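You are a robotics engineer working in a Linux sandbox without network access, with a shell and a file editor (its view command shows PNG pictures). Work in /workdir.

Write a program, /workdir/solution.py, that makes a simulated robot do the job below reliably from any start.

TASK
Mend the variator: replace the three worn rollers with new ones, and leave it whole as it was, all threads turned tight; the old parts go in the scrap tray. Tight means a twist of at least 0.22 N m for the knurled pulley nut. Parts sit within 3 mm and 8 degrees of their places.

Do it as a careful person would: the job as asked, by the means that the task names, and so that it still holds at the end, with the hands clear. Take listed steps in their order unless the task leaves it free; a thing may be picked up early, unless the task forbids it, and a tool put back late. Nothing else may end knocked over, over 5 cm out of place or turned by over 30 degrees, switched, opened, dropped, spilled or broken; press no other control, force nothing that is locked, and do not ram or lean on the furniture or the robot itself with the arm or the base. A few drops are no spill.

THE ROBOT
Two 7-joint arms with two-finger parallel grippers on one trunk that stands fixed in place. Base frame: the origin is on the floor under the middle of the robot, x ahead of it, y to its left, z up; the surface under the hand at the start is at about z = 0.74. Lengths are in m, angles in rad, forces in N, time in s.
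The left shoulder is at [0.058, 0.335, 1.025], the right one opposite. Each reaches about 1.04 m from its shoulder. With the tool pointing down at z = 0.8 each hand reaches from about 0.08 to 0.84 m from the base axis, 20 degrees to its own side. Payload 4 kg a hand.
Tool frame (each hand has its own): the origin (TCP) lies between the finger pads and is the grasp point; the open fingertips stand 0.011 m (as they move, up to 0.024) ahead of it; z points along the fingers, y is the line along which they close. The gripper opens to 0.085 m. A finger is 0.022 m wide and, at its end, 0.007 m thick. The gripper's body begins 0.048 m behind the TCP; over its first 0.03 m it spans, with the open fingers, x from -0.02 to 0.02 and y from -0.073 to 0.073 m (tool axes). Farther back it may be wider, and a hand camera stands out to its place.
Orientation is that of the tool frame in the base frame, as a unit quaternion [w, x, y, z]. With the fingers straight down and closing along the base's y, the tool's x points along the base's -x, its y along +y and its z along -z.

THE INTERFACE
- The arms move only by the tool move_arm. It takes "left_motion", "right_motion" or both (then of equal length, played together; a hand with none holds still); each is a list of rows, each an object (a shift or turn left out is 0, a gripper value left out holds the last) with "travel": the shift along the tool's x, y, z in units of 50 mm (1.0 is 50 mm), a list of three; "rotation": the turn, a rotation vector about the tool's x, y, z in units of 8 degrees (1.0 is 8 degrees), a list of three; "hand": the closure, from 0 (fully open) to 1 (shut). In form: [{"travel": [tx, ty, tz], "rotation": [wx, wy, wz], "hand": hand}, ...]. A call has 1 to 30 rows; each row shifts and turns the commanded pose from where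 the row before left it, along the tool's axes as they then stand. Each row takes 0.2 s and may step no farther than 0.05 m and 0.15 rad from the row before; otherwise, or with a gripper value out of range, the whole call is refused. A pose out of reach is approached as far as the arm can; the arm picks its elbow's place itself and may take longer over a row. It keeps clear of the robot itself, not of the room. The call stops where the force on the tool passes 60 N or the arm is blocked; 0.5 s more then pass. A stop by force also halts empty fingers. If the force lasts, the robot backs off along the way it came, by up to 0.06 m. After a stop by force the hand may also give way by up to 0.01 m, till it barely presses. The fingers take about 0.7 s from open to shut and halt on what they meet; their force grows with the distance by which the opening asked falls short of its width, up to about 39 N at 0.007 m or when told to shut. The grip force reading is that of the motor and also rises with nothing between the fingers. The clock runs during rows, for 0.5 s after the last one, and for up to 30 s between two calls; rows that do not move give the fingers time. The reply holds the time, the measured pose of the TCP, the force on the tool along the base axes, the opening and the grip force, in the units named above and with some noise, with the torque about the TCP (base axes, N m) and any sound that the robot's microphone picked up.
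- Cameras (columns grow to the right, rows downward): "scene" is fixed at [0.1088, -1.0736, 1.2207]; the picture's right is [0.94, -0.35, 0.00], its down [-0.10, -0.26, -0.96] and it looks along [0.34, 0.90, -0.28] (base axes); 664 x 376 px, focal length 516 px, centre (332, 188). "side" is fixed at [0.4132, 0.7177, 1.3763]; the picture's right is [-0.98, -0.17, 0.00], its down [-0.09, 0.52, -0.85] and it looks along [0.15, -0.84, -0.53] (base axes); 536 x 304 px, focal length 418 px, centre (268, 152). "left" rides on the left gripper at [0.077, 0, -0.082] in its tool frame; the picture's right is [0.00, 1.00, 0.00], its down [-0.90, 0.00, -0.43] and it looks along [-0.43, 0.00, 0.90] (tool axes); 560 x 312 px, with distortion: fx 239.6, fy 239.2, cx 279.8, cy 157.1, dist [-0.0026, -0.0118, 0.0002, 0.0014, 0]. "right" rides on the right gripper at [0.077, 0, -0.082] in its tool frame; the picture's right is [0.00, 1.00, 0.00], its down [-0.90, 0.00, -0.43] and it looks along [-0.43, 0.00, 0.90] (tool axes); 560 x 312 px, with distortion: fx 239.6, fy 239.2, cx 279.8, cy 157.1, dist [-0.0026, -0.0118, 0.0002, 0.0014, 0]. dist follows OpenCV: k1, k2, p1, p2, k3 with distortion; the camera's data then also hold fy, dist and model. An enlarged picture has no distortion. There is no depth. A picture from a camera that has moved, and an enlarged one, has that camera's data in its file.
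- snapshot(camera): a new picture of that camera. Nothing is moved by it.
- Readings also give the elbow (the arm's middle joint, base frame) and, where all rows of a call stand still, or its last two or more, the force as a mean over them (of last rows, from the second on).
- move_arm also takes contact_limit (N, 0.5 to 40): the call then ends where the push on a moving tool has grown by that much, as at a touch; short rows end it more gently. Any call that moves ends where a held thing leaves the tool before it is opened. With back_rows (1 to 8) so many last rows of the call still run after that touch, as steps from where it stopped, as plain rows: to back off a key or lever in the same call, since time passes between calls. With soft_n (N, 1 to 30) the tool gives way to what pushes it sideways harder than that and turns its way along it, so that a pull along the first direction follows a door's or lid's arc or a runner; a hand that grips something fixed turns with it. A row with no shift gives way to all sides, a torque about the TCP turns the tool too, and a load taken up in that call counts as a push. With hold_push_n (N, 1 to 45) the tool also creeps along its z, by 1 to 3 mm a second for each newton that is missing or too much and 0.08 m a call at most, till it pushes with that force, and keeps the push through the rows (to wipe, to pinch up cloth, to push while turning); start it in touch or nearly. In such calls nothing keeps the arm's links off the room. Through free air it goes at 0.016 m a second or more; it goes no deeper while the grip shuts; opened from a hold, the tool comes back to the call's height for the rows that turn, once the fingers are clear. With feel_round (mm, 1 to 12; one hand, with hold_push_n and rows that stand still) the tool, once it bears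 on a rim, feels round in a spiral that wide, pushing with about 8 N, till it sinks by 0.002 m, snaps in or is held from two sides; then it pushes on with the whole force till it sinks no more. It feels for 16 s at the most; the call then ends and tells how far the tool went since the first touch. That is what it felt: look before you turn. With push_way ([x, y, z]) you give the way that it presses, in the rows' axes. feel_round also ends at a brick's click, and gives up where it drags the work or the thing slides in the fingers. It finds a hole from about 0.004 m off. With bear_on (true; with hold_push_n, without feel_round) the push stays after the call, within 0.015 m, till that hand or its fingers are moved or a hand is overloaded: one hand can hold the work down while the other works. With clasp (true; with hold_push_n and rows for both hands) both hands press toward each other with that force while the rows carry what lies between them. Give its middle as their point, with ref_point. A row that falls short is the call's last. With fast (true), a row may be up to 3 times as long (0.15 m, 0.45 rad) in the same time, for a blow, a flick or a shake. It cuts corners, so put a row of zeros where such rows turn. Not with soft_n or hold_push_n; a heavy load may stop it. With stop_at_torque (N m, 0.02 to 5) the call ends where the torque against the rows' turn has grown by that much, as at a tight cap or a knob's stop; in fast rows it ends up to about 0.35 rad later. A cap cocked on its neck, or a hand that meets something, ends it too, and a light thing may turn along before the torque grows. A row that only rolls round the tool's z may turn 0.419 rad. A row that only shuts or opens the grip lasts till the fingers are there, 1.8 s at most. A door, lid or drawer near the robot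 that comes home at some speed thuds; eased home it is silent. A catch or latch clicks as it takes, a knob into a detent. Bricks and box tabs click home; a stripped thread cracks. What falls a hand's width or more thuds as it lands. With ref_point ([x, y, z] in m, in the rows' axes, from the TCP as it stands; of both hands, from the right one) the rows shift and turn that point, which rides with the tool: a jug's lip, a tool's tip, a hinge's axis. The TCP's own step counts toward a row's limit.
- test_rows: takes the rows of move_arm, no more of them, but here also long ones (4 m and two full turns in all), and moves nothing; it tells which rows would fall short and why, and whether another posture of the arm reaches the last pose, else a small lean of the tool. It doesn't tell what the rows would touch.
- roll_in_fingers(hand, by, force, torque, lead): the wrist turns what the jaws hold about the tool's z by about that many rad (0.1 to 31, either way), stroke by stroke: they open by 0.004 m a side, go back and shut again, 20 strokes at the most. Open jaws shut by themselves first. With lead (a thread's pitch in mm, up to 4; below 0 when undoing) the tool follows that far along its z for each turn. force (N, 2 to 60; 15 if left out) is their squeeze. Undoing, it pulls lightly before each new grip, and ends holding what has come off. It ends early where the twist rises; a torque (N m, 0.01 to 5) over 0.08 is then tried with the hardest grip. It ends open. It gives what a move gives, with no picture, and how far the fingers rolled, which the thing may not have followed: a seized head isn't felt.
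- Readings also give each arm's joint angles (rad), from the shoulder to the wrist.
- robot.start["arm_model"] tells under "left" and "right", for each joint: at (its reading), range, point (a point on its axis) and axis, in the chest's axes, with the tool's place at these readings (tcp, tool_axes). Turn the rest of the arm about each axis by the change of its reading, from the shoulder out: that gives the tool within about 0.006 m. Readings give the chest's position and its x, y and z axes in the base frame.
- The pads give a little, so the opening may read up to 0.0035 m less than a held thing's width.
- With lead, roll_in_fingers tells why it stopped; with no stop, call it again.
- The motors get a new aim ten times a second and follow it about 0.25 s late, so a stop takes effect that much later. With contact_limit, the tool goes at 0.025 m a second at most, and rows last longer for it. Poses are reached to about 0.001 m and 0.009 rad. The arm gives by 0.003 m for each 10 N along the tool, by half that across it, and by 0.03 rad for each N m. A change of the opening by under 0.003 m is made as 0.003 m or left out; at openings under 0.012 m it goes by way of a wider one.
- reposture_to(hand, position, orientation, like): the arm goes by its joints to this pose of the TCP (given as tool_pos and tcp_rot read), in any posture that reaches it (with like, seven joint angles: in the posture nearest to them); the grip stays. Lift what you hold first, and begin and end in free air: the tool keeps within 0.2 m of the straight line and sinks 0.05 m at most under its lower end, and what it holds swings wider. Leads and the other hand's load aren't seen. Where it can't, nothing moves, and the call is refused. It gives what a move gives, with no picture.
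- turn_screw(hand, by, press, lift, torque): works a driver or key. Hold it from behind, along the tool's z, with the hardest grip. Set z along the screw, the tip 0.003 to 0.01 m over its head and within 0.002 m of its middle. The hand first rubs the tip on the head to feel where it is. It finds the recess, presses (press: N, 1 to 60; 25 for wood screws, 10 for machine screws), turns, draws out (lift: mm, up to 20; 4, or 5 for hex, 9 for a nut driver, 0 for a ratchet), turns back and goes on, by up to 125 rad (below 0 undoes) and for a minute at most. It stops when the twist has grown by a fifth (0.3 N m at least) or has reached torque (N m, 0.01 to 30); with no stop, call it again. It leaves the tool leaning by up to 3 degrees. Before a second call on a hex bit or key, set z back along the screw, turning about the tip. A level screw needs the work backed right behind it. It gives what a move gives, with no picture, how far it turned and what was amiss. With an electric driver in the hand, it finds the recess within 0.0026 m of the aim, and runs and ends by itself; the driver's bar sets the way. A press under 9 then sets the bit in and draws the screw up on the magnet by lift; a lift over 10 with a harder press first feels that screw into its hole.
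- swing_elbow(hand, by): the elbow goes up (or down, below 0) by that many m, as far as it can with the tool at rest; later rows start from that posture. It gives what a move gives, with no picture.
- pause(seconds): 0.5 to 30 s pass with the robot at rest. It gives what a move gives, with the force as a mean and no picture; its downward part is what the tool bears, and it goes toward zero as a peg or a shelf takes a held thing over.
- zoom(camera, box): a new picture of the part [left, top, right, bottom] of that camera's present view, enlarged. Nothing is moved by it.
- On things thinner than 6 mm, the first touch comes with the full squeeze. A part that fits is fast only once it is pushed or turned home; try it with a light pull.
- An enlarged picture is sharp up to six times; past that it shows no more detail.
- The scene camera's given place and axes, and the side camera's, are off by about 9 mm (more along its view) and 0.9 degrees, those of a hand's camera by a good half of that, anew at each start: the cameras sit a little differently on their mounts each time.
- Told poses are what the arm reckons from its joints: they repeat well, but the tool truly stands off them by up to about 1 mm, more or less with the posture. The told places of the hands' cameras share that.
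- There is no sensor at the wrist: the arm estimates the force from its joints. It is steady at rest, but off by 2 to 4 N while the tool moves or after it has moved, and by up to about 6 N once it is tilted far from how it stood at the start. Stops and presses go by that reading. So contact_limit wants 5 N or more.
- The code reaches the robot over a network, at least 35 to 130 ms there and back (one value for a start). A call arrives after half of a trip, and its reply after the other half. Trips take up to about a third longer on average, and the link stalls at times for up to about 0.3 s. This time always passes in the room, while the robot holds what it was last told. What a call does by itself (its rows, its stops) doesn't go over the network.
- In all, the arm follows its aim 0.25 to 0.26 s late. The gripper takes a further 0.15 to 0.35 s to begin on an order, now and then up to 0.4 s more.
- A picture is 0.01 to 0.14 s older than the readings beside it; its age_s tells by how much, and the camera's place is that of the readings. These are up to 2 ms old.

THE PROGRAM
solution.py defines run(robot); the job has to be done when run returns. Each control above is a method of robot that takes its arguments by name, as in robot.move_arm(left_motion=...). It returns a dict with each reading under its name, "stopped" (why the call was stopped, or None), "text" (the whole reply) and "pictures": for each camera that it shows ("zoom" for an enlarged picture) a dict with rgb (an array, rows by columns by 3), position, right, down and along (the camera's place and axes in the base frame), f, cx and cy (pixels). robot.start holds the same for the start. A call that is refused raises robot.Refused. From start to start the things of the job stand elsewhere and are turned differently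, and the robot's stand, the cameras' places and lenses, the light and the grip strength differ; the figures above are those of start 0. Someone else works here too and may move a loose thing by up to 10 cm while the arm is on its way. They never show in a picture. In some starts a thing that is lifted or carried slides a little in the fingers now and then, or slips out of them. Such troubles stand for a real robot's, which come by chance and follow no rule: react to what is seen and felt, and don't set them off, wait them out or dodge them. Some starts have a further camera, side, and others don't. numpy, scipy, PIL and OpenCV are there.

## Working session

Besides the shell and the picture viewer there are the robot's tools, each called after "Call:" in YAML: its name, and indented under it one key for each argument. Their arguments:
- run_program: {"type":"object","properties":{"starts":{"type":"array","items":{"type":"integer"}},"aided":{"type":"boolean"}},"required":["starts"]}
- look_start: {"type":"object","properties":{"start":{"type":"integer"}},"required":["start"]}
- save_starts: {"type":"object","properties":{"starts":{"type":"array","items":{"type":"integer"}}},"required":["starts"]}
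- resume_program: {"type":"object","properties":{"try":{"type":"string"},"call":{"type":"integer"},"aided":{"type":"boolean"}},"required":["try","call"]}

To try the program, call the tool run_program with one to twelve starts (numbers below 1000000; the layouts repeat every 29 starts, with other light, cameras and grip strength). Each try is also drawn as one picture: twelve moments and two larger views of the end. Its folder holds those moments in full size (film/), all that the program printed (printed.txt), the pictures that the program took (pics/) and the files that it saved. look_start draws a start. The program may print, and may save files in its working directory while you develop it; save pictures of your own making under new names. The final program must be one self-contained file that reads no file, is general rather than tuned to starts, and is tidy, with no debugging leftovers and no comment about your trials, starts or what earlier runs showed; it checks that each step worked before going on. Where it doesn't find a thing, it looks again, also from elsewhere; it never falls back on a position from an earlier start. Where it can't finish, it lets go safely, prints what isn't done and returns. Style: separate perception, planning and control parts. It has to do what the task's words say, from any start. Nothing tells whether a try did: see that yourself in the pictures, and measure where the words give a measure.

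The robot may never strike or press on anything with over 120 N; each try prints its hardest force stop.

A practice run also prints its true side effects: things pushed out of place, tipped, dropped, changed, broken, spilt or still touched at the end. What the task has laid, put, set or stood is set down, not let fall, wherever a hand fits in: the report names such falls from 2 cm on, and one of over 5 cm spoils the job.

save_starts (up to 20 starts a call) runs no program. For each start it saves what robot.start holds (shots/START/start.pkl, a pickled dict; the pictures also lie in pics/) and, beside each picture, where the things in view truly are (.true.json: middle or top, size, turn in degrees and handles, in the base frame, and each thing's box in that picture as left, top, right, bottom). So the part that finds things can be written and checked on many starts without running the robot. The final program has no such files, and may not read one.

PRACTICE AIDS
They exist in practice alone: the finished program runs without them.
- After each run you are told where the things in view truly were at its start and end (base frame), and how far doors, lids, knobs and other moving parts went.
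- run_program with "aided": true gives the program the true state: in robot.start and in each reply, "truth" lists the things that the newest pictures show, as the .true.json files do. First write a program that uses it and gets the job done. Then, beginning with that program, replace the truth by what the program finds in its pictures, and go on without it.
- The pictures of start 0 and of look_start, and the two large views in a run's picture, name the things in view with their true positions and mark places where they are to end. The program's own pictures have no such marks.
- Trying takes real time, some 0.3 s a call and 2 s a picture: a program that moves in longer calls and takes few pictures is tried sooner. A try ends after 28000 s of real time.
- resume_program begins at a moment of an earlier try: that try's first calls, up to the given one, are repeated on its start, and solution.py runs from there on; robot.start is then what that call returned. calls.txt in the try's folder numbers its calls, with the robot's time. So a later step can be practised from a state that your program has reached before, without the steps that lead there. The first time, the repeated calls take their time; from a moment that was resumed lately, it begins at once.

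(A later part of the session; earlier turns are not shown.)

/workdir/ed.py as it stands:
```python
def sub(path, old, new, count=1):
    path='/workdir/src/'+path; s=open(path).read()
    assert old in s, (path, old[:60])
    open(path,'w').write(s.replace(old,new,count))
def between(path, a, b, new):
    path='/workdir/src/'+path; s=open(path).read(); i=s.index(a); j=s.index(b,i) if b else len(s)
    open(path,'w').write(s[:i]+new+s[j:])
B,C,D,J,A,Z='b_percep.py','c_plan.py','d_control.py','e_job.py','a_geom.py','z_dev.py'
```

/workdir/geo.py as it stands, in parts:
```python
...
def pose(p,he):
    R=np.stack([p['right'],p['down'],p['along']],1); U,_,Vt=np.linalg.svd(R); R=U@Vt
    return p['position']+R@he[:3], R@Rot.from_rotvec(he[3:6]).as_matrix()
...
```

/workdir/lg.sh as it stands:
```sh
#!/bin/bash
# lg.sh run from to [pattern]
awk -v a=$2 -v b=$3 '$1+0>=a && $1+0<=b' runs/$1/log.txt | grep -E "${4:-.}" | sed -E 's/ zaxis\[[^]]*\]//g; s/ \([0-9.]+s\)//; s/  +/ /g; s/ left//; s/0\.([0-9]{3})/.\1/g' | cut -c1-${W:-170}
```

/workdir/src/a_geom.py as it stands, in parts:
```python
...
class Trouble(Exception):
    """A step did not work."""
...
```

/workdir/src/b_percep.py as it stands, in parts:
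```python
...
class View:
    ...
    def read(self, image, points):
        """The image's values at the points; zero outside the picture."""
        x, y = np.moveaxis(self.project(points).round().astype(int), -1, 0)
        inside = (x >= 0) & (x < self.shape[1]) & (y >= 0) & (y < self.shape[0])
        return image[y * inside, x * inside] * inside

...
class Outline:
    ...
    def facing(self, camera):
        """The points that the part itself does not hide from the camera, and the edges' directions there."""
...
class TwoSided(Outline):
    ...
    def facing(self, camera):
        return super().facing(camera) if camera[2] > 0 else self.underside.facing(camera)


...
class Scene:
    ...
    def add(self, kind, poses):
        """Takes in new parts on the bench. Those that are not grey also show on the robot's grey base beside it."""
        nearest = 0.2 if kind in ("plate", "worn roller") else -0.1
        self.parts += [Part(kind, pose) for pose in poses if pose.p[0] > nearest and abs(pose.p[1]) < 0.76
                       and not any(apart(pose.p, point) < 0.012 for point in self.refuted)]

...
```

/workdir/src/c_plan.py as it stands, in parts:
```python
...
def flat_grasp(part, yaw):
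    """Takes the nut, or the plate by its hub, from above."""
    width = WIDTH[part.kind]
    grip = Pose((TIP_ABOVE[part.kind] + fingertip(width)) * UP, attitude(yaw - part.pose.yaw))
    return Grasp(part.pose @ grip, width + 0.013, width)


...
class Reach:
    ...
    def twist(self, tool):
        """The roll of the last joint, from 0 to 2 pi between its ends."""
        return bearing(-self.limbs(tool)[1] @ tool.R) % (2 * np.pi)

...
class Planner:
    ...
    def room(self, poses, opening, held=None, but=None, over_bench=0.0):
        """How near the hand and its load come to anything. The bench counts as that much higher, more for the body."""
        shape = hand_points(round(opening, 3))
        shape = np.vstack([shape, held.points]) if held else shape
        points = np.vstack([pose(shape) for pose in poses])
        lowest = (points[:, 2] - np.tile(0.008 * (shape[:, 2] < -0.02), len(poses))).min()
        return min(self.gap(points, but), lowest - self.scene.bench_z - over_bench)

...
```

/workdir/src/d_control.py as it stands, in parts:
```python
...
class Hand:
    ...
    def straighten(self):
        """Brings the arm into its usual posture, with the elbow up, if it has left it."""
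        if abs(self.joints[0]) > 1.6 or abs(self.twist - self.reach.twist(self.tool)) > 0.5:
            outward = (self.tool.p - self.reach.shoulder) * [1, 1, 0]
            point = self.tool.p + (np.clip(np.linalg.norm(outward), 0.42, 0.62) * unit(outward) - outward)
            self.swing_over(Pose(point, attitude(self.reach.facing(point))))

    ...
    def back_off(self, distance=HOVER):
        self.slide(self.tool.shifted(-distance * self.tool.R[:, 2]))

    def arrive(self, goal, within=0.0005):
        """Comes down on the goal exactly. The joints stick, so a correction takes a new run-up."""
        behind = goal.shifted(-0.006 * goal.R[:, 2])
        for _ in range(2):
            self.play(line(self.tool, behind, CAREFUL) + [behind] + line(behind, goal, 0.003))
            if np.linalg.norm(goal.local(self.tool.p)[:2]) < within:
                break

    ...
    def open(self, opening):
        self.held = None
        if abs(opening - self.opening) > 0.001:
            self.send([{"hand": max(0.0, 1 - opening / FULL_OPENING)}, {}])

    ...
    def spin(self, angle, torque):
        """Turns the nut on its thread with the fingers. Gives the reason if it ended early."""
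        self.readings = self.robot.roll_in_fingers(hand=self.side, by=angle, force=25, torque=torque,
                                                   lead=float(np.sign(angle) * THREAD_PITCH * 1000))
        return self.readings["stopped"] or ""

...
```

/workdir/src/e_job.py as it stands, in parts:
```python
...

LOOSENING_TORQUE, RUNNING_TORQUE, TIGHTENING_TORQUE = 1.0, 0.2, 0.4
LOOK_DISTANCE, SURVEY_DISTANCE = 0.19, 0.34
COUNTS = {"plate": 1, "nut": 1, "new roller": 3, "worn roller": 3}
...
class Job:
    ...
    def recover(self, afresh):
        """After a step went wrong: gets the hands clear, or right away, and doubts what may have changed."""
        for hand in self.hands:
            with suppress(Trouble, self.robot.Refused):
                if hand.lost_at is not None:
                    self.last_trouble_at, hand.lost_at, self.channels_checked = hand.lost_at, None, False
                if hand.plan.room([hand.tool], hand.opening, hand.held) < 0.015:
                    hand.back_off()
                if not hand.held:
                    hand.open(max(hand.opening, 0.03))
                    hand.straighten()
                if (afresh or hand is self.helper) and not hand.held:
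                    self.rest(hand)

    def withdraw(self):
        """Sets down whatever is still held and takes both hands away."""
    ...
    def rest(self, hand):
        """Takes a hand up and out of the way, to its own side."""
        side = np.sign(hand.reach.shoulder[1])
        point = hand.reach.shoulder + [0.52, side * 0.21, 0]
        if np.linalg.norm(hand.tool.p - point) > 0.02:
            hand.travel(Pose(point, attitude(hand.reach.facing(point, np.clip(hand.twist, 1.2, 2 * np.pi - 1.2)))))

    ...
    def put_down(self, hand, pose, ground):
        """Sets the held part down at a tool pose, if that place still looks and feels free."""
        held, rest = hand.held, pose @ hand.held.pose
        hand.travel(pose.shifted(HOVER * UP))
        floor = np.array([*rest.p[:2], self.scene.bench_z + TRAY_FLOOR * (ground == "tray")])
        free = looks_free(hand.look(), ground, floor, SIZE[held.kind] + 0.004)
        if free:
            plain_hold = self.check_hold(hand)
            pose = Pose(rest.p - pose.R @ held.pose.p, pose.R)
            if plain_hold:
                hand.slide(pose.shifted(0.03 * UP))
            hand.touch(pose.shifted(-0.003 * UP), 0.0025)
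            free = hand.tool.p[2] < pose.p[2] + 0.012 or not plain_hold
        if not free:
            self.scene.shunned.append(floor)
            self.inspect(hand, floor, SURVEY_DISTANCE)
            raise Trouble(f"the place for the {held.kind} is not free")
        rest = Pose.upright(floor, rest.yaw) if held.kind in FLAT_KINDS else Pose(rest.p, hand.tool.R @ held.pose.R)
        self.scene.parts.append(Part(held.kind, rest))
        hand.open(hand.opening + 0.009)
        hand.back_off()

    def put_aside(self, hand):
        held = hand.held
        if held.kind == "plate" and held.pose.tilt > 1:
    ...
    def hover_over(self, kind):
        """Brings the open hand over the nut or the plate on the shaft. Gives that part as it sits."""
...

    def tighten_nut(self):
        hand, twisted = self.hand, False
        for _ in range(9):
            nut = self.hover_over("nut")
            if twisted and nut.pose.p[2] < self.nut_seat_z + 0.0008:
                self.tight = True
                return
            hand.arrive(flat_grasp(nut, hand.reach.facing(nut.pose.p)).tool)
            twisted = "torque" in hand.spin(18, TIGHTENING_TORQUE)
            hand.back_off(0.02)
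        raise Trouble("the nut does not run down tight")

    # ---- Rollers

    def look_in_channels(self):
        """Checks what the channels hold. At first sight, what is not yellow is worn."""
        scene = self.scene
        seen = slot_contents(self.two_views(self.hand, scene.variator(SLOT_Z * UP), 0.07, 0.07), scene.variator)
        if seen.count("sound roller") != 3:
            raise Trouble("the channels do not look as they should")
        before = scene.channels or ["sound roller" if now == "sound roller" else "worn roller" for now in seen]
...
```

```bash
cd /workdir; W=220 ./lg.sh 035_start80 480 501 "." | head -40; echo ...; W=220 ./lg.sh 035_start80 519 560 "." | head -30; echo; for r in 023_start38 028_start1; do grep -A14 -m1 -E "352.4 #103 +!!|407.0 #125 +!!" runs/$r/log.txt | cut -c1-200; done
```

```text
 485.1 #171 travel P(.3586,-.1585,.7973|y180.0) at P(.3590,-.1586,.7977|y179.7) tw2.43/2.38 o.0349 F[0.9, 1.0, -0.5]
 485.1 #172 locate_again new roller:P(.4067,-.1585,.7491|y0.0) V172 -> P(.4076,-.1584,.7500|y0.0) TRUE err_mm [0.6 0.6 1. ] yaw 3.0 tilt 90
 488.8 #174 arrive P(.3736,-.1584,.7840|y180.0) errs [0.7 0.6 0.4] [-0.3 -0.7 -0.3]
 491.2 #175 touch P(.3913,-.1584,.7664|y180.0) .0030 -> False err_mm [0.1 0.7 0.3] F[1.1, 1.3, 0.4]
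 492.9 #176 grip new roller:P(.4076,-.1584,.7500|y0.0) G(P(.3913,-.1584,.7664|y180.0) o.035 w.023) at P(.3913,-.1579,.7661|y-180.0) tw2.44/2.39 o.0228 F[0.9, 1.3, 0.5]
 494.5 #177 put_aside
 494.5 #177 put_down P(.4713,.0720,.7710|y-76.6) bench
 500.4 #178 travel P(.4713,.0720,.8160|y-76.6) at P(.4719,.0718,.8144|y-76.8) tw4.12/0.94 o.0228 F[0.6, 1.8, -1.8]
 500.4 #179 looks_free V179 bench [.468 .056 .7401] .0190 -> True 
 500.4 #179 check_hold
 500.4 #180 locate_held new roller:P(-.0003,-.0006,.0229|y-179.7) V180 -> P(-.0000,-.0006,.0236|y-179.7) TRUE err_mm [ 2.3 -0. 0.2] yaw -180.0 tilt 107
 500.4 #180 check_hold -> True 
...
 519.3 #190 >> move_arm ['left hand out of reach, approached as far as the arm can: row 2 (row 2: joint 6, 7 at its end (1 is at the shoulder); short by .024 m and 0.0 rad)']
 532.0 #191 swing_over P(.4427,.0499,.9268|y-36.7) at P(.4422,.0502,1.0198|y-36.8) tw3.37/3.14 o.0312 F[-0.8, 1.9, -0.1]
 532.0 #191 rest right
 532.0 #191 find_missing new roller
 532.0 #191 two_views [.6099 .0608 .8141] .0750 .0700
 534.0 #192 travel P(.5823,.0612,.9157|y-2.0) at P(.5831,.0607,.9160|y-1.7) tw3.76/3.59 o.0312 F[-1.2, 1.2, 0.2]
 537.8 #194 travel P(.6142,.0881,.9157|y-100.2) at P(.6140,.0884,.9161|y-100.6) tw2.13/1.81 o.0312 F[-1.2, 2.1, -0.2]
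 537.8 #195 two_views -> [V193, V195] 
 537.8 #195 spot_drum [V193, V195] new roller mask .7401 
 537.8 #195 search [.468 .056 .755]
 537.8 #195 inspect [0.46 0.08 .7401] .3400
 539.8 #196 travel P(.4610,.0690,.9866|y-81.7) at P(.4609,.0674,.9863|y-81.4) tw2.64/2.31 o.0312 F[0.8, 1.2, -1.2]
 539.8 #197 note V197 [new roller] tray P(.6465,-.1662,.7401|y89.1) leaflet [.8217 .0711 .7401] new[.747 .077] nut[.596 .216] pla[ 0.5 -.104] wor[ .647 -0.14 ] wor[ .614 -.183] wor[ .657 -.178] new[.463 .057]
 539.8 #197 search -> True 
 539.8 #197 take_new_roller 2
 539.8 #197 fetch new roller:P(.4631,.0574,.7516|y0.0)
 539.8 #197 measure new roller:P(.4631,.0574,.7516|y0.0)
 539.8 #197 inspect [.4631 .0574 .7516]
 541.7 #198 travel P(.4485,.0808,.8532|y-59.2) at P(.4482,.0813,.8527|y-59.2) tw3.07/2.69 o.0312 F[-0.5, 2.1, -0.3]
 541.7 #199 note V199 [] tray P(.6465,-.1662,.7401|y89.1) leaflet [.8217 .0711 .7401] new[.747 .077] nut[.596 .216] pla[ 0.5 -.104] wor[ .647 -0.14 ] wor[ .614 -.183] wor[ .657 -.178] new[.463 .057]
 541.7 #199 two_views [.4631 .0574 .7516] .0350
 543.5 #200 travel P(.4401,.0726,.8532|y-34.6) at P(.4400,.0723,.8540|y-34.4) tw3.44/3.15 o.0312 F[-0.1, 2.8, -1.3]
 546.5 #202 travel P(.4712,.0838,.8532|y-108.2) at P(.4711,.0838,.8525|y-108.4) tw2.32/1.80 o.0312 F[-1.2, 2.6, -0.4]
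 546.5 #203 two_views -> [V201, V203] 
 546.5 #203 locate new roller:P(.4631,.0574,.7516|y0.0) [V201, V203] .7401 -> P(.4632,.0569,.7516|y-89.9) TRUE err_mm [ 0.2 -0.1 -0.4] yaw -180.0 tilt 91
 546.5 #203 take new roller:P(.4632,.0569,.7516|y-89.9) G(P(.4662,.0569,.7749|y0.1) o.030 w.018)
 552.3 #205 travel P(.4662,.0569,.8199|y0.1) at P(.4662,.0571,.8200|y0.0) tw3.93/3.74 o.0312 F[1.5, 2.1, 0.1]
 552.3 #206 locate_again new roller:P(.4632,.0569,.7516|y-89.9) V206 -> P(.4628,.0573,.7516|y-69.8) TRUE err_mm [-0.2 0.3 -0.4] yaw -180.0 tilt 91
 554.3 #207 arrive P(.4658,.0573,.7999|y-0.0) errs [ 0.3 -0.1 0.3]
 556.7 #208 touch P(.4658,.0573,.7749|y-0.0) .0030 -> False err_mm [ 0.1 0.2 -0.5] F[-0.4, 1.6, 0.5]

 352.4 #103    !! TROUBLE travel the worn roller slipped out of the fingers
 352.4 #103 recover 
 353.7 #104  straighten left at P(0.6435,-0.0425,0.8792|y-25.5 zaxis[ 0.044 -0.078 -0.996]) tw3.26/3.24 o0.0300 F[-0.6, 0.3, -1.6] (0.0s)
 353.7 #104  straighten right at P(0.4576,-0.4754,1.0252|y91.8 zaxis[-0.001  0.001 -1.   ]) tw4.84/5.08 o0.0850 F[-0.4, 0.1, 0.7] (0.0s)
 353.7 #104  rest right
 353.7 #104 find_missing 
 353.7 #104  two_views left [0.61   0.0609 0.8143] 0.0750 0.0700
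 355.4 #105   travel left P(0.5857,0.0727,0.9170|y-26.4) at P(0.5853,0.0723,0.9174|y-26.5 zaxis[ 0.002 -0.    -1.   ]) tw3.16/3.14 o0.0300 F[-1.6, 0.3, -0.3] (0.0s)
 359.1 #107   travel left P(0.6251,0.0833,0.9170|y-124.6) at P(0.6255,0.0833,0.9172|y-124.6 zaxis[-0.001  0.002 -1.   ]) tw1.57/1.39 o0.0300 F[-1.0, 0.9, -1.0] (0.0s)
 359.1 #108  two_views -> [V106, V108] 
 359.1 #108  spot_drum [V106, V108] worn roller mask 0.7403  (0.7s)
 359.1 #108  search [ 0.6435 -0.0425  0.8792]
 359.1 #108   inspect left [ 0.62   -0.08    0.7403] 0.3400
 361.7 #109    travel left P(0.5840,-0.0676,0.9852|y-134.5 zaxis[ 0.112 -0.083 -0.99 ]) at P(0.5842,-0.0679,0.9855|y-134.4 zaxis[ 0.11  -0.077 -0.991]) tw1.62/1.45 o0.0300 F[-1.1, -0.7, -0.1] (0.0s)
 361.7 #110    note V110 [worn roller] tray P(0.6435,-0.1681,0.7403|y80.1) leaflet [0.7559 0.0566 0.7403] new[ 0.684 -0.027] new[ 0.419 -0.062] new[0.718 0.116] nut[0.554 0.21 ] pla[0.42  0.064] wor[ 
 407.0 #125    !! TROUBLE travel the worn roller slipped out of the fingers 
 407.0 #125 recover 
 408.4 #126  rest right
 408.4 #126 find_missing worn roller
 408.4 #126  two_views left [0.6097 0.1101 0.8135] 0.0750 0.0700
 410.1 #127   travel left P(0.5844,0.0970,0.9153|y26.9) at P(0.5837,0.0974,0.9160|y26.8 zaxis[-0.     0.002 -1.   ]) tw3.94/4.04 o0.0300 F[-0.9, 0.1, -0.8] (0.0s)
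 413.8 #129   travel left P(0.6004,0.1370,0.9153|y-71.3) at P(0.6014,0.1369,0.9152|y-71.2 zaxis[ 0.005  0.004 -1.   ]) tw2.36/2.25 o0.0300 F[0.2, 1.6, 0.6] (0.0s)
 413.8 #130  two_views -> [V128, V130] 
 413.8 #130  spot_drum [V128, V130] worn roller mask 0.7395  (1.0s)
 413.8 #130  search [ 0.619  -0.0485  0.8794]
 413.8 #130   inspect left [ 0.62   -0.08    0.7395] 0.3400
 419.5 #131    travel left P(0.5472,-0.0143,0.9662|y38.5 zaxis[ 0.327 -0.242 -0.914]) at P(0.5469,-0.0152,0.9666|y38.4 zaxis[ 0.325 -0.244 -0.914]) tw4.25/4.39 o0.0300 F[0.3, 2.5, -0.8] (0.0s)
 419.5 #132    note V132 [worn roller] tray P(0.6351,-0.1407,0.7395|y88.2) leaflet [0.8049 0.0895 0.7395] new[0.725 0.153] new[ 0.459 -0.08 ] nut[0.596 0.264] pla[ 0.34 -0.04] new[0.528 0.061] wor[ 0.
 419.5 #132  search -> True 
 419.5 #132 take_loose worn roller:P(0.6291,-0.0063,0.7510|y0.0)
```

```bash
cd /workdir; grep -A4 "put_in_tray" runs/035_start82/log.txt | cut -c1-200 | head -8; grep -A12 "352.4 #103 *!!" runs/023_start38/log.txt | tail -1 | cut -c150-400; grep -A14 "352.4 #103 *!!" runs/023_start38/log.txt | grep note | cut -c190-330
```

```text
 382.2 #102 put_in_tray 
 382.2 #102  put_down left P(0.6672,-0.1527,0.7771|y-67.3 zaxis[ 0.095 -0.223 -0.97 ]) tray
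 388.4 #103   travel left P(0.6672,-0.1527,0.8221|y-67.3 zaxis[ 0.095 -0.223 -0.97 ]) at P(0.6669,-0.1532,0.8213|y-67.5 zaxis[ 0.097 -0.223 -0.97 ]) tw2.62/2.57 o0.0178 F[-0.2, -0.5, -1.3] (0.2s)
 388.4 #104   looks_free V104 tray [ 0.6707 -0.1602  0.7438] 0.0190 -> True  (0.0s)
 388.4 #104   check_hold left
--
 409.9 #118 put_in_tray 
 409.9 #118  put_down left P(0.6683,-0.1817,0.7783|y-67.5 zaxis[ 0.137 -0.331 -0.934]) tray

.064] wor[ 0.65  -0.024] (0.1s)
```

```bash
cd /workdir; cat > solution.py <<'EOF'
def run(robot):
    robot.move_arm(left_motion=[{"travel": [0, 0, -0.5]}, {"travel": [0, 0, -0.5]}, {}])
    robot.move_arm(left_motion=[{"hand": 0.5}, {}, {}])
    robot.pause(seconds=3)
EOF
```

```text
(no output)
```

Call:
resume_program:
  try: "035_start82"
  call: 103
  aided: true

```text
start 82: the program ran to its end; ended at 395 s after 3 calls; force stops 0; side effects: none; picture: runs/039_start82/film.png
truly, at the start (base frame, m): blue roller middle [0.524, -0.216, 0.751], turned 77.0 degrees; blue roller middle [0.634, 0.175, 0.751], turned 49.0 degrees; yellow roller middle [0.66, 0.098, 0.801], turned 90.0 degrees; blue roller middle [0.48, -0.098, 0.751], turned 25.0 degrees; yellow roller middle [0.627, 0.041, 0.801], turned -150.0 degrees; ramp plate middle [0.66, 0.06, 0.822], turned -90.0 degrees; knurled pulley nut middle [0.66, 0.06, 0.838], turned -90.0 degrees; worn roller middle [0.66, 0.022, 0.801], turned -90.0 degrees; worn roller middle [0.627, 0.079, 0.801], turned 150.0 degrees; scrap tray top [0.671, -0.186, 0.744], turned 87.0 degrees; roller cradle middle [0.59, -0.16, 0.745], turned -90.0 degrees; scrap tray middle [0.671, -0.186, 0.754], turned 87.0 degrees; roller cradle middle [0.73, 0.28, 0.745], turned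 -90.0 degrees; roller cradle middle [0.78, -0.16, 0.745], turned -90.0 degrees
truly, at the end (base frame, m): blue roller middle [0.524, -0.216, 0.751], turned 77.0 degrees; yellow roller middle [0.693, 0.041, 0.801], turned -30.0 degrees; blue roller middle [0.634, 0.175, 0.751], turned 49.0 degrees; yellow roller middle [0.66, 0.098, 0.801], turned 90.0 degrees; blue roller middle [0.48, -0.098, 0.751], turned 25.0 degrees; yellow roller middle [0.627, 0.041, 0.801], turned -150.0 degrees; ramp plate middle [0.533, 0.249, 0.748], turned -91.0 degrees; knurled pulley nut middle [0.515, 0.056, 0.747], turned 78.0 degrees; worn roller middle [0.66, 0.022, 0.801], turned -90.0 degrees; worn roller middle [0.627, 0.079, 0.801], turned 150.0 degrees; scrap tray top [0.671, -0.186, 0.744], turned 87.0 degrees; scrap tray middle [0.671, -0.186, 0.754], turned 87.0 degrees; roller cradle middle [0.59, -0.16, 0.745], turned -90.0 degrees; roller cradle middle [0.78, -0.16, 0.745], turned -90.0 degrees; leaflet middle [0.924, 0.062, 0.873], turned -89.0 degrees; roller cradle middle [0.73, 0.28, 0.745], turned -90.0 degrees
```

```bash
cd /workdir; cat > e_.py <<'EOF'
from ed import *
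sub(J,'''LOOSENING_TORQUE, RUNNING_TORQUE, TIGHTENING_TORQUE = 1.0, 0.2, 0.4
''','''LOOSENING_TORQUE, RUNNING_TORQUE, TIGHTENING_TORQUE, LAST_TORQUE = 1.0, 0.2, 0.4, 0.5
''')
between(J,'''    def tighten_nut(self):''','''    # ---- Rollers''','''    def tighten_nut(self):
        """Runs the nut down till it takes the torque. Once it shows at its old height, it gets a last firm twist."""
        hand, twisted = self.hand, False
        for _ in range(9):
            nut = self.hover_over("nut")
            self.tight = twisted and nut.pose.p[2] < self.nut_seat_z + 0.0008
            hand.arrive(flat_grasp(nut, hand.reach.facing(nut.pose.p)).tool)
            twisted = "torque" in (hand.spin(0.8, LAST_TORQUE) if self.tight else hand.spin(18, TIGHTENING_TORQUE))
            hand.back_off(0.02)
            if self.tight:
                return
        raise Trouble("the nut does not run down tight")

''')
sub(J,'''        hand.open(hand.opening + 0.009)
        hand.back_off()

    def put_aside''','''        hand.open(hand.opening + 0.009)
        hand.back_off()
        hand.straighten()

    def put_aside''')
sub(J,'''            with suppress(Trouble, self.robot.Refused):
                if hand.lost_at is not None:
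                    self.last_trouble_at, hand.lost_at, self.channels_checked = hand.lost_at, None, False
                if hand.plan.room([hand.tool], hand.opening, hand.held) < 0.015:
                    hand.back_off()
                if not hand.held:
                    hand.open(max(hand.opening, 0.03))
                    hand.straighten()
                if (afresh or hand is self.helper) and not hand.held:
                    self.rest(hand)
''','''            with suppress(Trouble, self.robot.Refused):
                if hand.plan.room([hand.tool], hand.opening, hand.held) < 0.015:
                    hand.back_off()
            if hand.lost_at is not None:
                self.last_trouble_at, hand.lost_at, self.channels_checked = hand.lost_at, None, False
            if not hand.held:
                with suppress(Trouble, self.robot.Refused):
                    hand.open(max(hand.opening, 0.03))
                    hand.straighten()
                    if afresh or hand is self.helper:
                        self.rest(hand)
''')
EOF
python3 e_.py; ./build.sh dev; awk 'length>120{print FILENAME": "FNR": "length}' src/[a-e]*.py
python3 - <<'EOF'
import ast,re
src=open('/workdir/src/a_geom.py').read()+open('/workdir/src/b_percep.py').read()+open('/workdir/src/c_plan.py').read()+open('/workdir/src/d_control.py').read()+open('/workdir/src/e_job.py').read()
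t=ast.parse(src)
names=set()
for n in ast.walk(t):
    if isinstance(n,(ast.FunctionDef,ast.ClassDef)): names.add(n.name)
    if isinstance(n,ast.Name) and isinstance(n.ctx,ast.Store): names.add(n.id)
    if isinstance(n,ast.Attribute) and isinstance(n.ctx,ast.Store): names.add(n.attr)
    if isinstance(n,ast.arg): names.add(n.arg)
    if isinstance(n,ast.alias): names.add(n.asname or n.name)
loads=set(n.id for n in ast.walk(t) if isinstance(n,ast.Name) and isinstance(n.ctx,ast.Load))|set(n.attr for n in ast.walk(t) if isinstance(n,ast.Attribute) and isinstance(n.ctx,ast.Load))
print(sorted(names-loads))
# unused locals
for f in ast.walk(t):
    if isinstance(f,ast.FunctionDef):
        st={n.id for n in ast.walk(f) if isinstance(n,ast.Name) and isinstance(n.ctx,ast.Store)}|{a.arg for a in f.args.args}
        ld={n.id for n in ast.walk(f) if isinstance(n,ast.Name) and isinstance(n.ctx,ast.Load)}
        u=st-ld-{'_','self'}
        if u: print(f.name,u)
import builtins
print('undefined',sorted(set(n.id for n in ast.walk(t) if isinstance(n,ast.Name) and isinstance(n.ctx,ast.Load))-names-set(dir(builtins))))
EOF
```

```text
['_', '__call__', '__matmul__']
undefined []
```

Call:
run_program:
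  starts: [89,90,91,92,93,94,95,96,97,98,99,100]
  aided: true

```text
start 89: the program ran to its end; ended at 827 s after 266 calls; force stops 0; side effects: none; picture: runs/040_start89/film.png
truly, at the start (base frame, m): blue roller middle [0.518, 0.109, 0.752], turned -7.0 degrees; blue roller middle [0.4, -0.059, 0.751], turned 81.0 degrees; yellow roller middle [0.61, 0.148, 0.801], turned 90.0 degrees; blue roller middle [0.464, -0.003, 0.751], turned -47.0 degrees; yellow roller middle [0.577, 0.091, 0.801], turned -150.0 degrees; ramp plate middle [0.611, 0.11, 0.822], turned -90.0 degrees; knurled pulley nut middle [0.61, 0.11, 0.838], turned -90.0 degrees; worn roller middle [0.61, 0.072, 0.801], turned -90.0 degrees; worn roller middle [0.577, 0.129, 0.801], turned 150.0 degrees; scrap tray top [0.638, -0.12, 0.744], turned -102.0 degrees; roller cradle middle [0.54, -0.11, 0.745], turned -90.0 degrees; scrap tray middle [0.638, -0.12, 0.754], turned -102.0 degrees; roller cradle middle [0.73, -0.11, 0.745], turned -90.0 degrees; roller cradle middle [0.68, 0.33, 0.745], turned -90.0 degrees
truly, at the end (base frame, m): blue roller middle [0.644, 0.129, 0.801], turned 30.0 degrees; yellow roller middle [0.643, 0.091, 0.801], turned -30.0 degrees; blue roller middle [0.577, 0.128, 0.801], turned 150.0 degrees; yellow roller middle [0.61, 0.148, 0.801], turned 90.0 degrees; blue roller middle [0.611, 0.072, 0.801], turned -90.0 degrees; ramp plate middle [0.61, 0.11, 0.822], turned -90.0 degrees; knurled pulley nut middle [0.61, 0.11, 0.838], turned -92.0 degrees; worn roller middle [0.631, -0.152, 0.756], turned -91.0 degrees; worn roller middle [0.627, -0.094, 0.755], turned -22.0 degrees; worn roller middle [0.639, -0.124, 0.755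], turned 113.0 degrees; scrap tray top [0.638, -0.12, 0.744], turned -102.0 degrees; roller cradle middle [0.68, 0.33, 0.745], turned -90.0 degrees
826s END

start 90: the program ran to its end; ended at 841 s after 282 calls; force stops 0; side effects: none; picture: runs/040_start90/film.png
truly, at the start (base frame, m): blue roller middle [0.4, 0.062, 0.751], turned -32.0 degrees; yellow roller middle [0.643, 0.191, 0.801], turned -30.0 degrees; blue roller middle [0.731, 0.202, 0.751], turned 29.0 degrees; blue roller middle [0.577, -0.117, 0.751], turned -158.0 degrees; yellow roller middle [0.577, 0.191, 0.801], turned -150.0 degrees; ramp plate middle [0.61, 0.21, 0.822], turned -90.0 degrees; knurled pulley nut middle [0.61, 0.21, 0.838], turned -90.0 degrees; worn roller middle [0.61, 0.172, 0.801], turned -90.0 degrees; scrap tray top [0.635, -0.004, 0.744], turned -107.0 degrees; roller cradle middle [0.54, -0.01, 0.745], turned -90.0 degrees; scrap tray middle [0.635, -0.004, 0.754], turned -107.0 degrees; roller cradle middle [0.68, 0.43, 0.745], turned -90.0 degrees; roller cradle middle [0.73, -0.01, 0.745], turned -90.0 degrees
truly, at the end (base frame, m): blue roller middle [0.643, 0.229, 0.801], turned 30.0 degrees; yellow roller middle [0.643, 0.191, 0.801], turned -30.0 degrees; blue roller middle [0.577, 0.229, 0.801], turned -30.0 degrees; blue roller middle [0.61, 0.172, 0.801], turned 90.0 degrees; yellow roller middle [0.577, 0.191, 0.801], turned -150.0 degrees; ramp plate middle [0.611, 0.21, 0.822], turned -90.0 degrees; knurled pulley nut middle [0.61, 0.21, 0.838], turned -42.0 degrees; worn roller middle [0.608, -0.024, 0.755], turned -22.0 degrees; worn roller middle [0.649, 0.04, 0.755], turned 68.0 degrees; worn roller middle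 [0.64, 0.01, 0.755], turned 90.0 degrees; scrap tray top [0.635, -0.004, 0.744], turned -107.0 degrees; roller cradle middle [0.68, 0.43, 0.745], turned -90.0 degrees
841s END

start 91: the program ran to its end; ended at 849 s after 278 calls; force stops 0; side effects: none; picture: runs/040_start91/film.png
truly, at the start (base frame, m): blue roller middle [0.516, -0.013, 0.751], turned -108.0 degrees; blue roller middle [0.632, 0.17, 0.751], turned -142.0 degrees; blue roller middle [0.548, 0.121, 0.751], turned -51.0 degrees; yellow roller middle [0.627, 0.041, 0.801], turned -150.0 degrees; ramp plate middle [0.66, 0.06, 0.822], turned -90.0 degrees; knurled pulley nut middle [0.66, 0.06, 0.838], turned -90.0 degrees; worn roller middle [0.66, 0.022, 0.801], turned -90.0 degrees; worn roller middle [0.627, 0.079, 0.801], turned 150.0 degrees; scrap tray top [0.668, -0.122, 0.744], turned -91.0 degrees; roller cradle middle [0.59, -0.16, 0.745], turned -90.0 degrees; scrap tray middle [0.668, -0.122, 0.754], turned -91.0 degrees; roller cradle middle [0.78, -0.16, 0.745], turned -90.0 degrees
truly, at the end (base frame, m): blue roller middle [0.627, 0.079, 0.801], turned -30.0 degrees; blue roller middle [0.661, 0.023, 0.801], turned -90.0 degrees; blue roller middle [0.693, 0.079, 0.801], turned 30.0 degrees; yellow roller middle [0.627, 0.041, 0.801], turned -150.0 degrees; ramp plate middle [0.661, 0.06, 0.822], turned -90.0 degrees; knurled pulley nut middle [0.66, 0.06, 0.838], turned 65.0 degrees; worn roller middle [0.68, -0.135, 0.756], turned -23.0 degrees; worn roller middle [0.67, -0.097, 0.755], turned -68.0 degrees; worn roller middle [0.649, -0.138, 0.755], turned 158.0 degrees; scrap tray top [0.668, -0.122, 0.744], turned -91.0 degrees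; roller cradle middle [0.73, 0.28, 0.745], turned -90.0 degrees
849s END

start 92: the program ran to its end; ended at 867 s after 285 calls; force stops 0; side effects: none; picture: runs/040_start92/film.png
truly, at the start (base frame, m): blue roller middle [0.563, 0.252, 0.751], turned 104.0 degrees; yellow roller middle [0.643, 0.091, 0.801], turned -30.0 degrees; blue roller middle [0.481, 0.077, 0.751], turned 55.0 degrees; blue roller middle [0.689, 0.008, 0.751], turned 85.0 degrees; yellow roller middle [0.577, 0.091, 0.801], turned -150.0 degrees; ramp plate middle [0.61, 0.11, 0.822], turned -90.0 degrees; knurled pulley nut middle [0.61, 0.11, 0.838], turned -90.0 degrees; worn roller middle [0.61, 0.072, 0.801], turned -90.0 degrees; scrap tray top [0.643, -0.098, 0.744], turned -89.0 degrees; roller cradle middle [0.54, -0.11, 0.745], turned -90.0 degrees; scrap tray middle [0.643, -0.098, 0.754], turned -89.0 degrees
truly, at the end (base frame, m): blue roller middle [0.578, 0.129, 0.801], turned 150.0 degrees; blue roller middle [0.643, 0.129, 0.801], turned 30.0 degrees; blue roller middle [0.611, 0.072, 0.801], turned 90.0 degrees; yellow roller middle [0.577, 0.091, 0.801], turned -150.0 degrees; ramp plate middle [0.611, 0.11, 0.822], turned -90.0 degrees; knurled pulley nut middle [0.61, 0.11, 0.838], turned -114.0 degrees; worn roller middle [0.664, -0.099, 0.755], turned -22.0 degrees; worn roller middle [0.643, -0.058, 0.755], turned -90.0 degrees; worn roller middle [0.624, -0.098, 0.755], turned 157.0 degrees; scrap tray top [0.643, -0.098, 0.744], turned -89.0 degrees; roller cradle middle [0.68, 0.33, 0.745], turned -90.0 degrees
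867s END

start 93: the program ran to its end; ended at 905 s after 310 calls; force stops 0; side effects: none; picture: runs/040_start93/film.png
truly, at the start (base frame, m): blue roller middle [0.755, -0.223, 0.751], turned 119.0 degrees; blue roller middle [0.516, -0.144, 0.751], turned -29.0 degrees; blue roller middle [0.547, 0.064, 0.751], turned 77.0 degrees; yellow roller middle [0.627, 0.091, 0.801], turned -150.0 degrees; ramp plate middle [0.66, 0.11, 0.822], turned -90.0 degrees; knurled pulley nut middle [0.66, 0.11, 0.838], turned -90.0 degrees; worn roller middle [0.66, 0.072, 0.801], turned -90.0 degrees; worn roller middle [0.627, 0.129, 0.801], turned 150.0 degrees; scrap tray top [0.682, -0.119, 0.744], turned -93.0 degrees; roller cradle middle [0.59, -0.11, 0.745], turned -90.0 degrees
truly, at the end (base frame, m): blue roller middle [0.66, 0.071, 0.801], turned 90.0 degrees; yellow roller middle [0.693, 0.091, 0.801], turned -30.0 degrees; blue roller middle [0.627, 0.129, 0.801], turned -31.0 degrees; blue roller middle [0.693, 0.129, 0.801], turned -150.0 degrees; yellow roller middle [0.627, 0.091, 0.801], turned -150.0 degrees; ramp plate middle [0.66, 0.111, 0.822], turned -90.0 degrees; knurled pulley nut middle [0.66, 0.11, 0.838], turned -132.0 degrees; worn roller middle [0.694, -0.133, 0.756], turned -22.0 degrees; worn roller middle [0.687, -0.092, 0.755], turned -45.0 degrees; worn roller middle [0.652, -0.133, 0.756], turned -180.0 degrees; scrap tray top [0.682, -0.119, 0.744], turned -93.0 degrees; roller cradle middle [0.73, 0.33, 0.745], turned -90.0 degrees
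588s travel the plate slipped out of the fingers ; 905s END

start 94: the program ran to its end; ended at 838 s after 281 calls; force stops 0; side effects: none; picture: runs/040_start94/film.png
truly, at the start (base frame, m): blue roller middle [0.596, 0.047, 0.751], turned -115.0 degrees; blue roller middle [0.414, -0.089, 0.751], turned 26.0 degrees; yellow roller middle [0.66, 0.198, 0.801], turned 90.0 degrees; blue roller middle [0.538, -0.073, 0.751], turned 62.0 degrees; yellow roller middle [0.627, 0.141, 0.801], turned -150.0 degrees; ramp plate middle [0.661, 0.16, 0.822], turned -90.0 degrees; knurled pulley nut middle [0.66, 0.16, 0.838], turned -90.0 degrees; worn roller middle [0.66, 0.122, 0.801], turned -90.0 degrees; scrap tray top [0.683, -0.043, 0.744], turned -99.0 degrees; roller cradle middle [0.59, -0.06, 0.745], turned -90.0 degrees
truly, at the end (base frame, m): blue roller middle [0.628, 0.179, 0.801], turned -30.0 degrees; yellow roller middle [0.693, 0.141, 0.801], turned -30.0 degrees; blue roller middle [0.693, 0.179, 0.801], turned 30.0 degrees; yellow roller middle [0.66, 0.198, 0.801], turned 90.0 degrees; blue roller middle [0.66, 0.123, 0.801], turned 90.0 degrees; yellow roller middle [0.627, 0.141, 0.801], turned -150.0 degrees; ramp plate middle [0.661, 0.16, 0.822], turned -90.0 degrees; knurled pulley nut middle [0.66, 0.16, 0.838], turned -121.0 degrees; worn roller middle [0.705, -0.046, 0.755], turned -23.0 degrees; worn roller middle [0.694, 0.001, 0.755], turned 68.0 degrees; worn roller middle [0.665, -0.039, 0.755], turned 158.0 degrees; scrap tray top [0.683, -0.043, 0.744], turned -99.0 degrees; roller cradle middle [0.73, 0.38, 0.745], turned -90.0 degrees
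838s END

start 95: the program ran to its end; ended at 919 s after 317 calls; force stops 0; side effects: none; picture: runs/040_start95/film.png
truly, at the start (base frame, m): blue roller middle [0.439, 0.056, 0.751], turned -110.0 degrees; blue roller middle [0.76, 0.138, 0.751], turned -131.0 degrees; blue roller middle [0.539, 0.01, 0.751], turned -158.0 degrees; yellow roller middle [0.577, 0.091, 0.801], turned -150.0 degrees; ramp plate middle [0.61, 0.11, 0.822], turned -90.0 degrees; knurled pulley nut middle [0.61, 0.11, 0.838], turned -90.0 degrees; worn roller middle [0.61, 0.072, 0.801], turned -90.0 degrees; scrap tray top [0.651, -0.082, 0.744], turned -89.0 degrees; roller cradle middle [0.54, -0.11, 0.745], turned -90.0 degrees; scrap tray middle [0.651, -0.082, 0.754], turned -89.0 degrees; roller cradle middle [0.73, -0.11, 0.745], turned -90.0 degrees; roller cradle middle [0.68, 0.33, 0.745], turned -90.0 degrees
truly, at the end (base frame, m): blue roller middle [0.642, 0.129, 0.801], turned 30.0 degrees; yellow roller middle [0.643, 0.091, 0.801], turned -30.0 degrees; blue roller middle [0.611, 0.072, 0.801], turned 90.0 degrees; blue roller middle [0.577, 0.129, 0.801], turned 150.0 degrees; yellow roller middle [0.577, 0.091, 0.801], turned -150.0 degrees; ramp plate middle [0.61, 0.11, 0.822], turned -89.0 degrees; knurled pulley nut middle [0.61, 0.11, 0.838], turned 55.0 degrees; worn roller middle [0.672, -0.083, 0.755], turned -23.0 degrees; worn roller middle [0.653, -0.042, 0.755], turned -90.0 degrees; worn roller middle [0.632, -0.068, 0.755], turned -157.0 degrees; scrap tray top [0.651, -0.082, 0.744], turned -89.0 degrees; roller cradle middle [0.68, 0.33, 0.745], turned -90.0 degrees
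76s survey the tray and three new rollers are not all in sight ; 919s END

start 96: the program ran to its end; ended at 890 s after 303 calls; force stops 0; side effects: none; picture: runs/040_start96/film.png
truly, at the start (base frame, m): blue roller middle [0.714, 0.113, 0.751], turned -43.0 degrees; blue roller middle [0.421, -0.063, 0.751], turned 30.0 degrees; blue roller middle [0.684, -0.028, 0.751], turned 15.0 degrees; yellow roller middle [0.577, 0.041, 0.801], turned -150.0 degrees; ramp plate middle [0.61, 0.06, 0.822], turned -90.0 degrees; knurled pulley nut middle [0.61, 0.06, 0.838], turned -90.0 degrees; worn roller middle [0.61, 0.022, 0.801], turned -90.0 degrees; worn roller middle [0.577, 0.079, 0.801], turned 150.0 degrees; scrap tray top [0.642, -0.167, 0.744], turned -100.0 degrees; roller cradle middle [0.54, -0.16, 0.745], turned -90.0 degrees; roller cradle middle [0.68, 0.28, 0.745], turned -90.0 degrees; scrap tray middle [0.642, -0.167, 0.754], turned -100.0 degrees; leaflet middle [0.853, 0.153, 0.873], turned -91.0 degrees; roller cradle middle [0.73, -0.16, 0.745], turned -90.0 degrees
truly, at the end (base frame, m): blue roller middle [0.577, 0.079, 0.801], turned -30.0 degrees; blue roller middle [0.642, 0.08, 0.801], turned 30.0 degrees; blue roller middle [0.61, 0.022, 0.801], turned -90.0 degrees; yellow roller middle [0.577, 0.041, 0.801], turned -150.0 degrees; ramp plate middle [0.61, 0.061, 0.822], turned -90.0 degrees; knurled pulley nut middle [0.61, 0.06, 0.838], turned 55.0 degrees; worn roller middle [0.652, -0.182, 0.756], turned -22.0 degrees; worn roller middle [0.649, -0.141, 0.756], turned -67.0 degrees; worn roller middle [0.612, -0.174, 0.755], turned 158.0 degrees; scrap tray top [0.642, -0.167, 0.744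], turned -100.0 degrees; roller cradle middle [0.68, 0.28, 0.745], turned -90.0 degrees
890s END

start 97: the program ran to its end; ended at 882 s after 288 calls; force stops 0; side effects: none; picture: runs/040_start97/film.png
truly, at the start (base frame, m): blue roller middle [0.775, -0.029, 0.751], turned 159.0 degrees; blue roller middle [0.548, 0.012, 0.751], turned -92.0 degrees; blue roller middle [0.765, 0.021, 0.751], turned -12.0 degrees; yellow roller middle [0.627, 0.041, 0.801], turned -150.0 degrees; ramp plate middle [0.66, 0.06, 0.822], turned -90.0 degrees; knurled pulley nut middle [0.66, 0.06, 0.838], turned -90.0 degrees; worn roller middle [0.66, 0.022, 0.801], turned -90.0 degrees; worn roller middle [0.627, 0.079, 0.801], turned 150.0 degrees; scrap tray top [0.695, -0.125, 0.744], turned -84.0 degrees; roller cradle middle [0.59, -0.16, 0.745], turned -90.0 degrees; scrap tray middle [0.695, -0.125, 0.754], turned -84.0 degrees; roller cradle middle [0.73, 0.28, 0.745], turned -90.0 degrees; roller cradle middle [0.78, -0.16, 0.745], turned -90.0 degrees
truly, at the end (base frame, m): blue roller middle [0.661, 0.021, 0.801], turned 90.0 degrees; blue roller middle [0.693, 0.079, 0.801], turned 30.0 degrees; blue roller middle [0.628, 0.079, 0.801], turned -30.0 degrees; yellow roller middle [0.627, 0.041, 0.801], turned -150.0 degrees; ramp plate middle [0.66, 0.06, 0.822], turned -90.0 degrees; knurled pulley nut middle [0.66, 0.06, 0.838], turned 11.0 degrees; worn roller middle [0.692, -0.151, 0.755], turned -22.0 degrees; worn roller middle [0.694, -0.1, 0.755], turned -45.0 degrees; worn roller middle [0.667, -0.142, 0.755], turned -179.0 degrees; scrap tray top [0.695, -0.125, 0.744], turned -84.0 degrees; roller cradle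 middle [0.73, 0.28, 0.745], turned -90.0 degrees
882s END

start 98: the program ran to its end; ended at 919 s after 287 calls; force stops 0; side effects: none; picture: runs/040_start98/film.png
truly, at the start (base frame, m): blue roller middle [0.821, 0.08, 0.751], turned 152.0 degrees; blue roller middle [0.494, 0.033, 0.751], turned -155.0 degrees; blue roller middle [0.548, 0.024, 0.751], turned 114.0 degrees; yellow roller middle [0.677, 0.091, 0.801], turned -150.0 degrees; ramp plate middle [0.711, 0.11, 0.822], turned -90.0 degrees; knurled pulley nut middle [0.71, 0.11, 0.838], turned -90.0 degrees; worn roller middle [0.71, 0.072, 0.801], turned -90.0 degrees; worn roller middle [0.677, 0.129, 0.801], turned 150.0 degrees; scrap tray top [0.734, -0.133, 0.744], turned -83.0 degrees; roller cradle middle [0.64, -0.11, 0.745], turned -90.0 degrees; scrap tray middle [0.734, -0.133, 0.754], turned -83.0 degrees; roller cradle middle [0.78, 0.33, 0.745], turned -90.0 degrees
truly, at the end (base frame, m): blue roller middle [0.711, 0.071, 0.801], turned 90.0 degrees; yellow roller middle [0.743, 0.091, 0.801], turned -30.0 degrees; blue roller middle [0.743, 0.13, 0.801], turned -150.0 degrees; blue roller middle [0.677, 0.129, 0.801], turned 150.0 degrees; yellow roller middle [0.677, 0.091, 0.801], turned -150.0 degrees; ramp plate middle [0.711, 0.11, 0.822], turned -90.0 degrees; knurled pulley nut middle [0.71, 0.11, 0.838], turned 45.0 degrees; worn roller middle [0.741, -0.173, 0.756], turned -67.0 degrees; worn roller middle [0.723, -0.1, 0.756], turned -45.0 degrees; worn roller middle [0.734, -0.134, 0.755], turned 135.0 degrees; scrap tray top [0.734, -0.133, 0.744], turned -83.0 degrees; roller cradle middle [0.78, 0.33, 0.745], turned -90.0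 degrees
919s END

start 99: the program ran to its end; ended at 898 s after 301 calls; force stops 0; side effects: none; picture: runs/040_start99/film.png
truly, at the start (base frame, m): blue roller middle [0.46, -0.127, 0.751], turned -82.0 degrees; blue roller middle [0.41, -0.158, 0.751], turned -96.0 degrees; yellow roller middle [0.61, 0.048, 0.801], turned 90.0 degrees; blue roller middle [0.368, -0.161, 0.751], turned 150.0 degrees; yellow roller middle [0.577, -0.009, 0.801], turned -150.0 degrees; ramp plate middle [0.61, 0.01, 0.822], turned -90.0 degrees; knurled pulley nut middle [0.61, 0.01, 0.838], turned -90.0 degrees; worn roller middle [0.61, -0.028, 0.801], turned -90.0 degrees; worn roller middle [0.577, 0.029, 0.801], turned 150.0 degrees; scrap tray top [0.626, -0.179, 0.744], turned -82.0 degrees; roller cradle middle [0.54, -0.21, 0.745], turned -90.0 degrees; scrap tray middle [0.626, -0.179, 0.754], turned -82.0 degrees; roller cradle middle [0.68, 0.23, 0.745], turned -90.0 degrees
truly, at the end (base frame, m): blue roller middle [0.61, -0.028, 0.801], turned -91.0 degrees; blue roller middle [0.578, 0.029, 0.801], turned -30.0 degrees; yellow roller middle [0.61, 0.048, 0.801], turned 90.0 degrees; blue roller middle [0.644, 0.029, 0.801], turned -150.0 degrees; yellow roller middle [0.577, -0.009, 0.801], turned -150.0 degrees; ramp plate middle [0.61, 0.01, 0.822], turned -90.0 degrees; knurled pulley nut middle [0.61, 0.01, 0.838], turned -137.0 degrees; worn roller middle [0.638, -0.187, 0.756], turned -22.0 degrees; worn roller middle [0.622, -0.156, 0.755], turned -91.0 degrees; worn roller middle [0.6, -0.197, 0.756], turned -180.0 degrees; scrap tray top [0.626, -0.179, 0.744], turned -82.0 degrees; roller cradle middle [0.68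, 0.23, 0.745], turned -90.0 degrees; roller cradle middle [0.54, -0.21, 0.745], turned -90.0 degrees
539s take the new roller has been moved ; 541s measure the new roller is not where it was ; 898s END

start 100: the program ran to its end; ended at 866 s after 281 calls; force stops 0; side effects: none; picture: runs/040_start100/film.png
truly, at the start (base frame, m): blue roller middle [0.506, -0.102, 0.751], turned -38.0 degrees; blue roller middle [0.767, 0.194, 0.751], turned 12.0 degrees; yellow roller middle [0.66, 0.148, 0.801], turned 90.0 degrees; blue roller middle [0.564, -0.011, 0.751], turned -118.0 degrees; yellow roller middle [0.627, 0.091, 0.801], turned -150.0 degrees; ramp plate middle [0.66, 0.11, 0.822], turned -90.0 degrees; knurled pulley nut middle [0.66, 0.11, 0.838], turned -90.0 degrees; worn roller middle [0.66, 0.072, 0.801], turned -90.0 degrees; worn roller middle [0.627, 0.129, 0.801], turned 150.0 degrees; scrap tray top [0.688, -0.102, 0.744], turned -94.0 degrees; roller cradle middle [0.59, -0.11, 0.745], turned -90.0 degrees; scrap tray middle [0.688, -0.102, 0.754], turned -94.0 degrees; roller cradle middle [0.73, 0.33, 0.745], turned -90.0 degrees; roller cradle middle [0.78, -0.11, 0.745], turned -90.0 degrees
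truly, at the end (base frame, m): blue roller middle [0.628, 0.129, 0.801], turned -30.0 degrees; blue roller middle [0.66, 0.073, 0.801], turned -91.0 degrees; yellow roller middle [0.66, 0.148, 0.801], turned 90.0 degrees; blue roller middle [0.693, 0.13, 0.801], turned 30.0 degrees; yellow roller middle [0.627, 0.091, 0.801], turned -150.0 degrees; ramp plate middle [0.661, 0.111, 0.822], turned -90.0 degrees; knurled pulley nut middle [0.66, 0.11, 0.838], turned -113.0 degrees; worn roller middle [0.702, -0.077, 0.756], turned -1.0 degrees; worn roller middle [0.671, -0.074, 0.755], turned 1.0 degrees; worn roller middle [0.668, -0.116, 0.755], turned 157.0 degrees; scrap tray top [0.688, -0.102, 0.744], turned -94.0 degrees; roller cradle middle [0.73, 0.33, 0.745], turned -90.0 degrees
866s END
```

```bash
cd /workdir; W=260 ./lg.sh 040_start95 0 125 "note|survey|TROUB|leaflet" | cut -c1-230 | head -40
```

```text
 27.1 #15 survey 
 33.0 #17 note V17 [new roller] tray None leaflet None new[.764 .134] new[ .538 -.001] new[.437 .054]
 37.6 #19 note V19 [] tray None leaflet [.8179 .121 .7398] new[.764 .134] new[.537 .011] new[.437 .054]
 40.0 #21 note V21 [] tray None leaflet [.8179 .121 .7398] new[.764 .134] new[.537 .011] new[.437 .054]
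 42.9 #23 note V23 [] tray None leaflet [.8179 .121 .7398] new[.764 .134] new[.537 .011] new[.437 .054]
 46.0 #25 note V25 [] tray None leaflet [.8179 .121 .7398] new[.764 .134] new[.537 .011] new[.437 .054]
 49.6 #27 note V27 [] tray None leaflet [.8179 .121 .7398] new[.764 .134] new[.537 .011] new[.437 .054]
 53.5 #29 note V29 [] tray None leaflet [.8179 .121 .7398] new[.764 .134] new[.537 .011] new[.437 .054]
 58.1 #31 note V31 [] tray None leaflet [.8179 .121 .7398] new[.764 .134] new[.537 .011] new[.437 .054]
 61.1 #33 note V33 [] tray None leaflet [.8179 .121 .7398] new[.764 .134] new[.537 .011] new[.437 .054]
 66.8 #35 note V35 [] tray None leaflet [.8179 .121 .7398] new[.764 .134] new[.537 .011] new[.437 .054]
 69.9 #37 note V37 [] tray None leaflet [.8179 .121 .7398] new[.764 .134] new[.537 .011] new[.437 .054]
 75.5 #39 note V39 [] tray None leaflet [.8179 .121 .7398] new[.764 .134] new[.537 .011] new[.437 .054]
 75.5 #39 !! TROUBLE survey the tray and three new rollers are not all in sight 
 75.5 #39 survey 
 81.8 #41 note V41 [] tray None leaflet None new[.764 .134] new[.537 .011] new[.437 .054]
 86.0 #43 note V43 [] tray None leaflet [.8199 .1211 .7398] new[0.76 .139] new[.537 .011] new[.437 .054]
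 88.3 #45 note V45 [] tray None leaflet [.8199 .1211 .7398] new[0.76 .139] new[.537 .011] new[.437 .054]
 90.7 #47 note V47 [] tray None leaflet [.8199 .1211 .7398] new[0.76 .139] new[.537 .011] new[.437 .054]
 94.3 #49 note V49 [] tray None leaflet [.8199 .1211 .7398] new[0.76 .139] new[.537 .011] new[.437 .054]
 97.9 #51 note V51 [] tray None leaflet [.8199 .1211 .7398] new[0.76 .139] new[.537 .011] new[.437 .054]
 100.9 #53 note V53 [] tray None leaflet [.8199 .1211 .7398] new[0.76 .139] new[.537 .011] new[.437 .054]
 105.2 #55 note V55 [] tray P(.6530,-.0826,.7398|y90.1) leaflet [.8199 .1211 .7398] new[0.76 .139] new[.537 .011] new[.437 .054]
```

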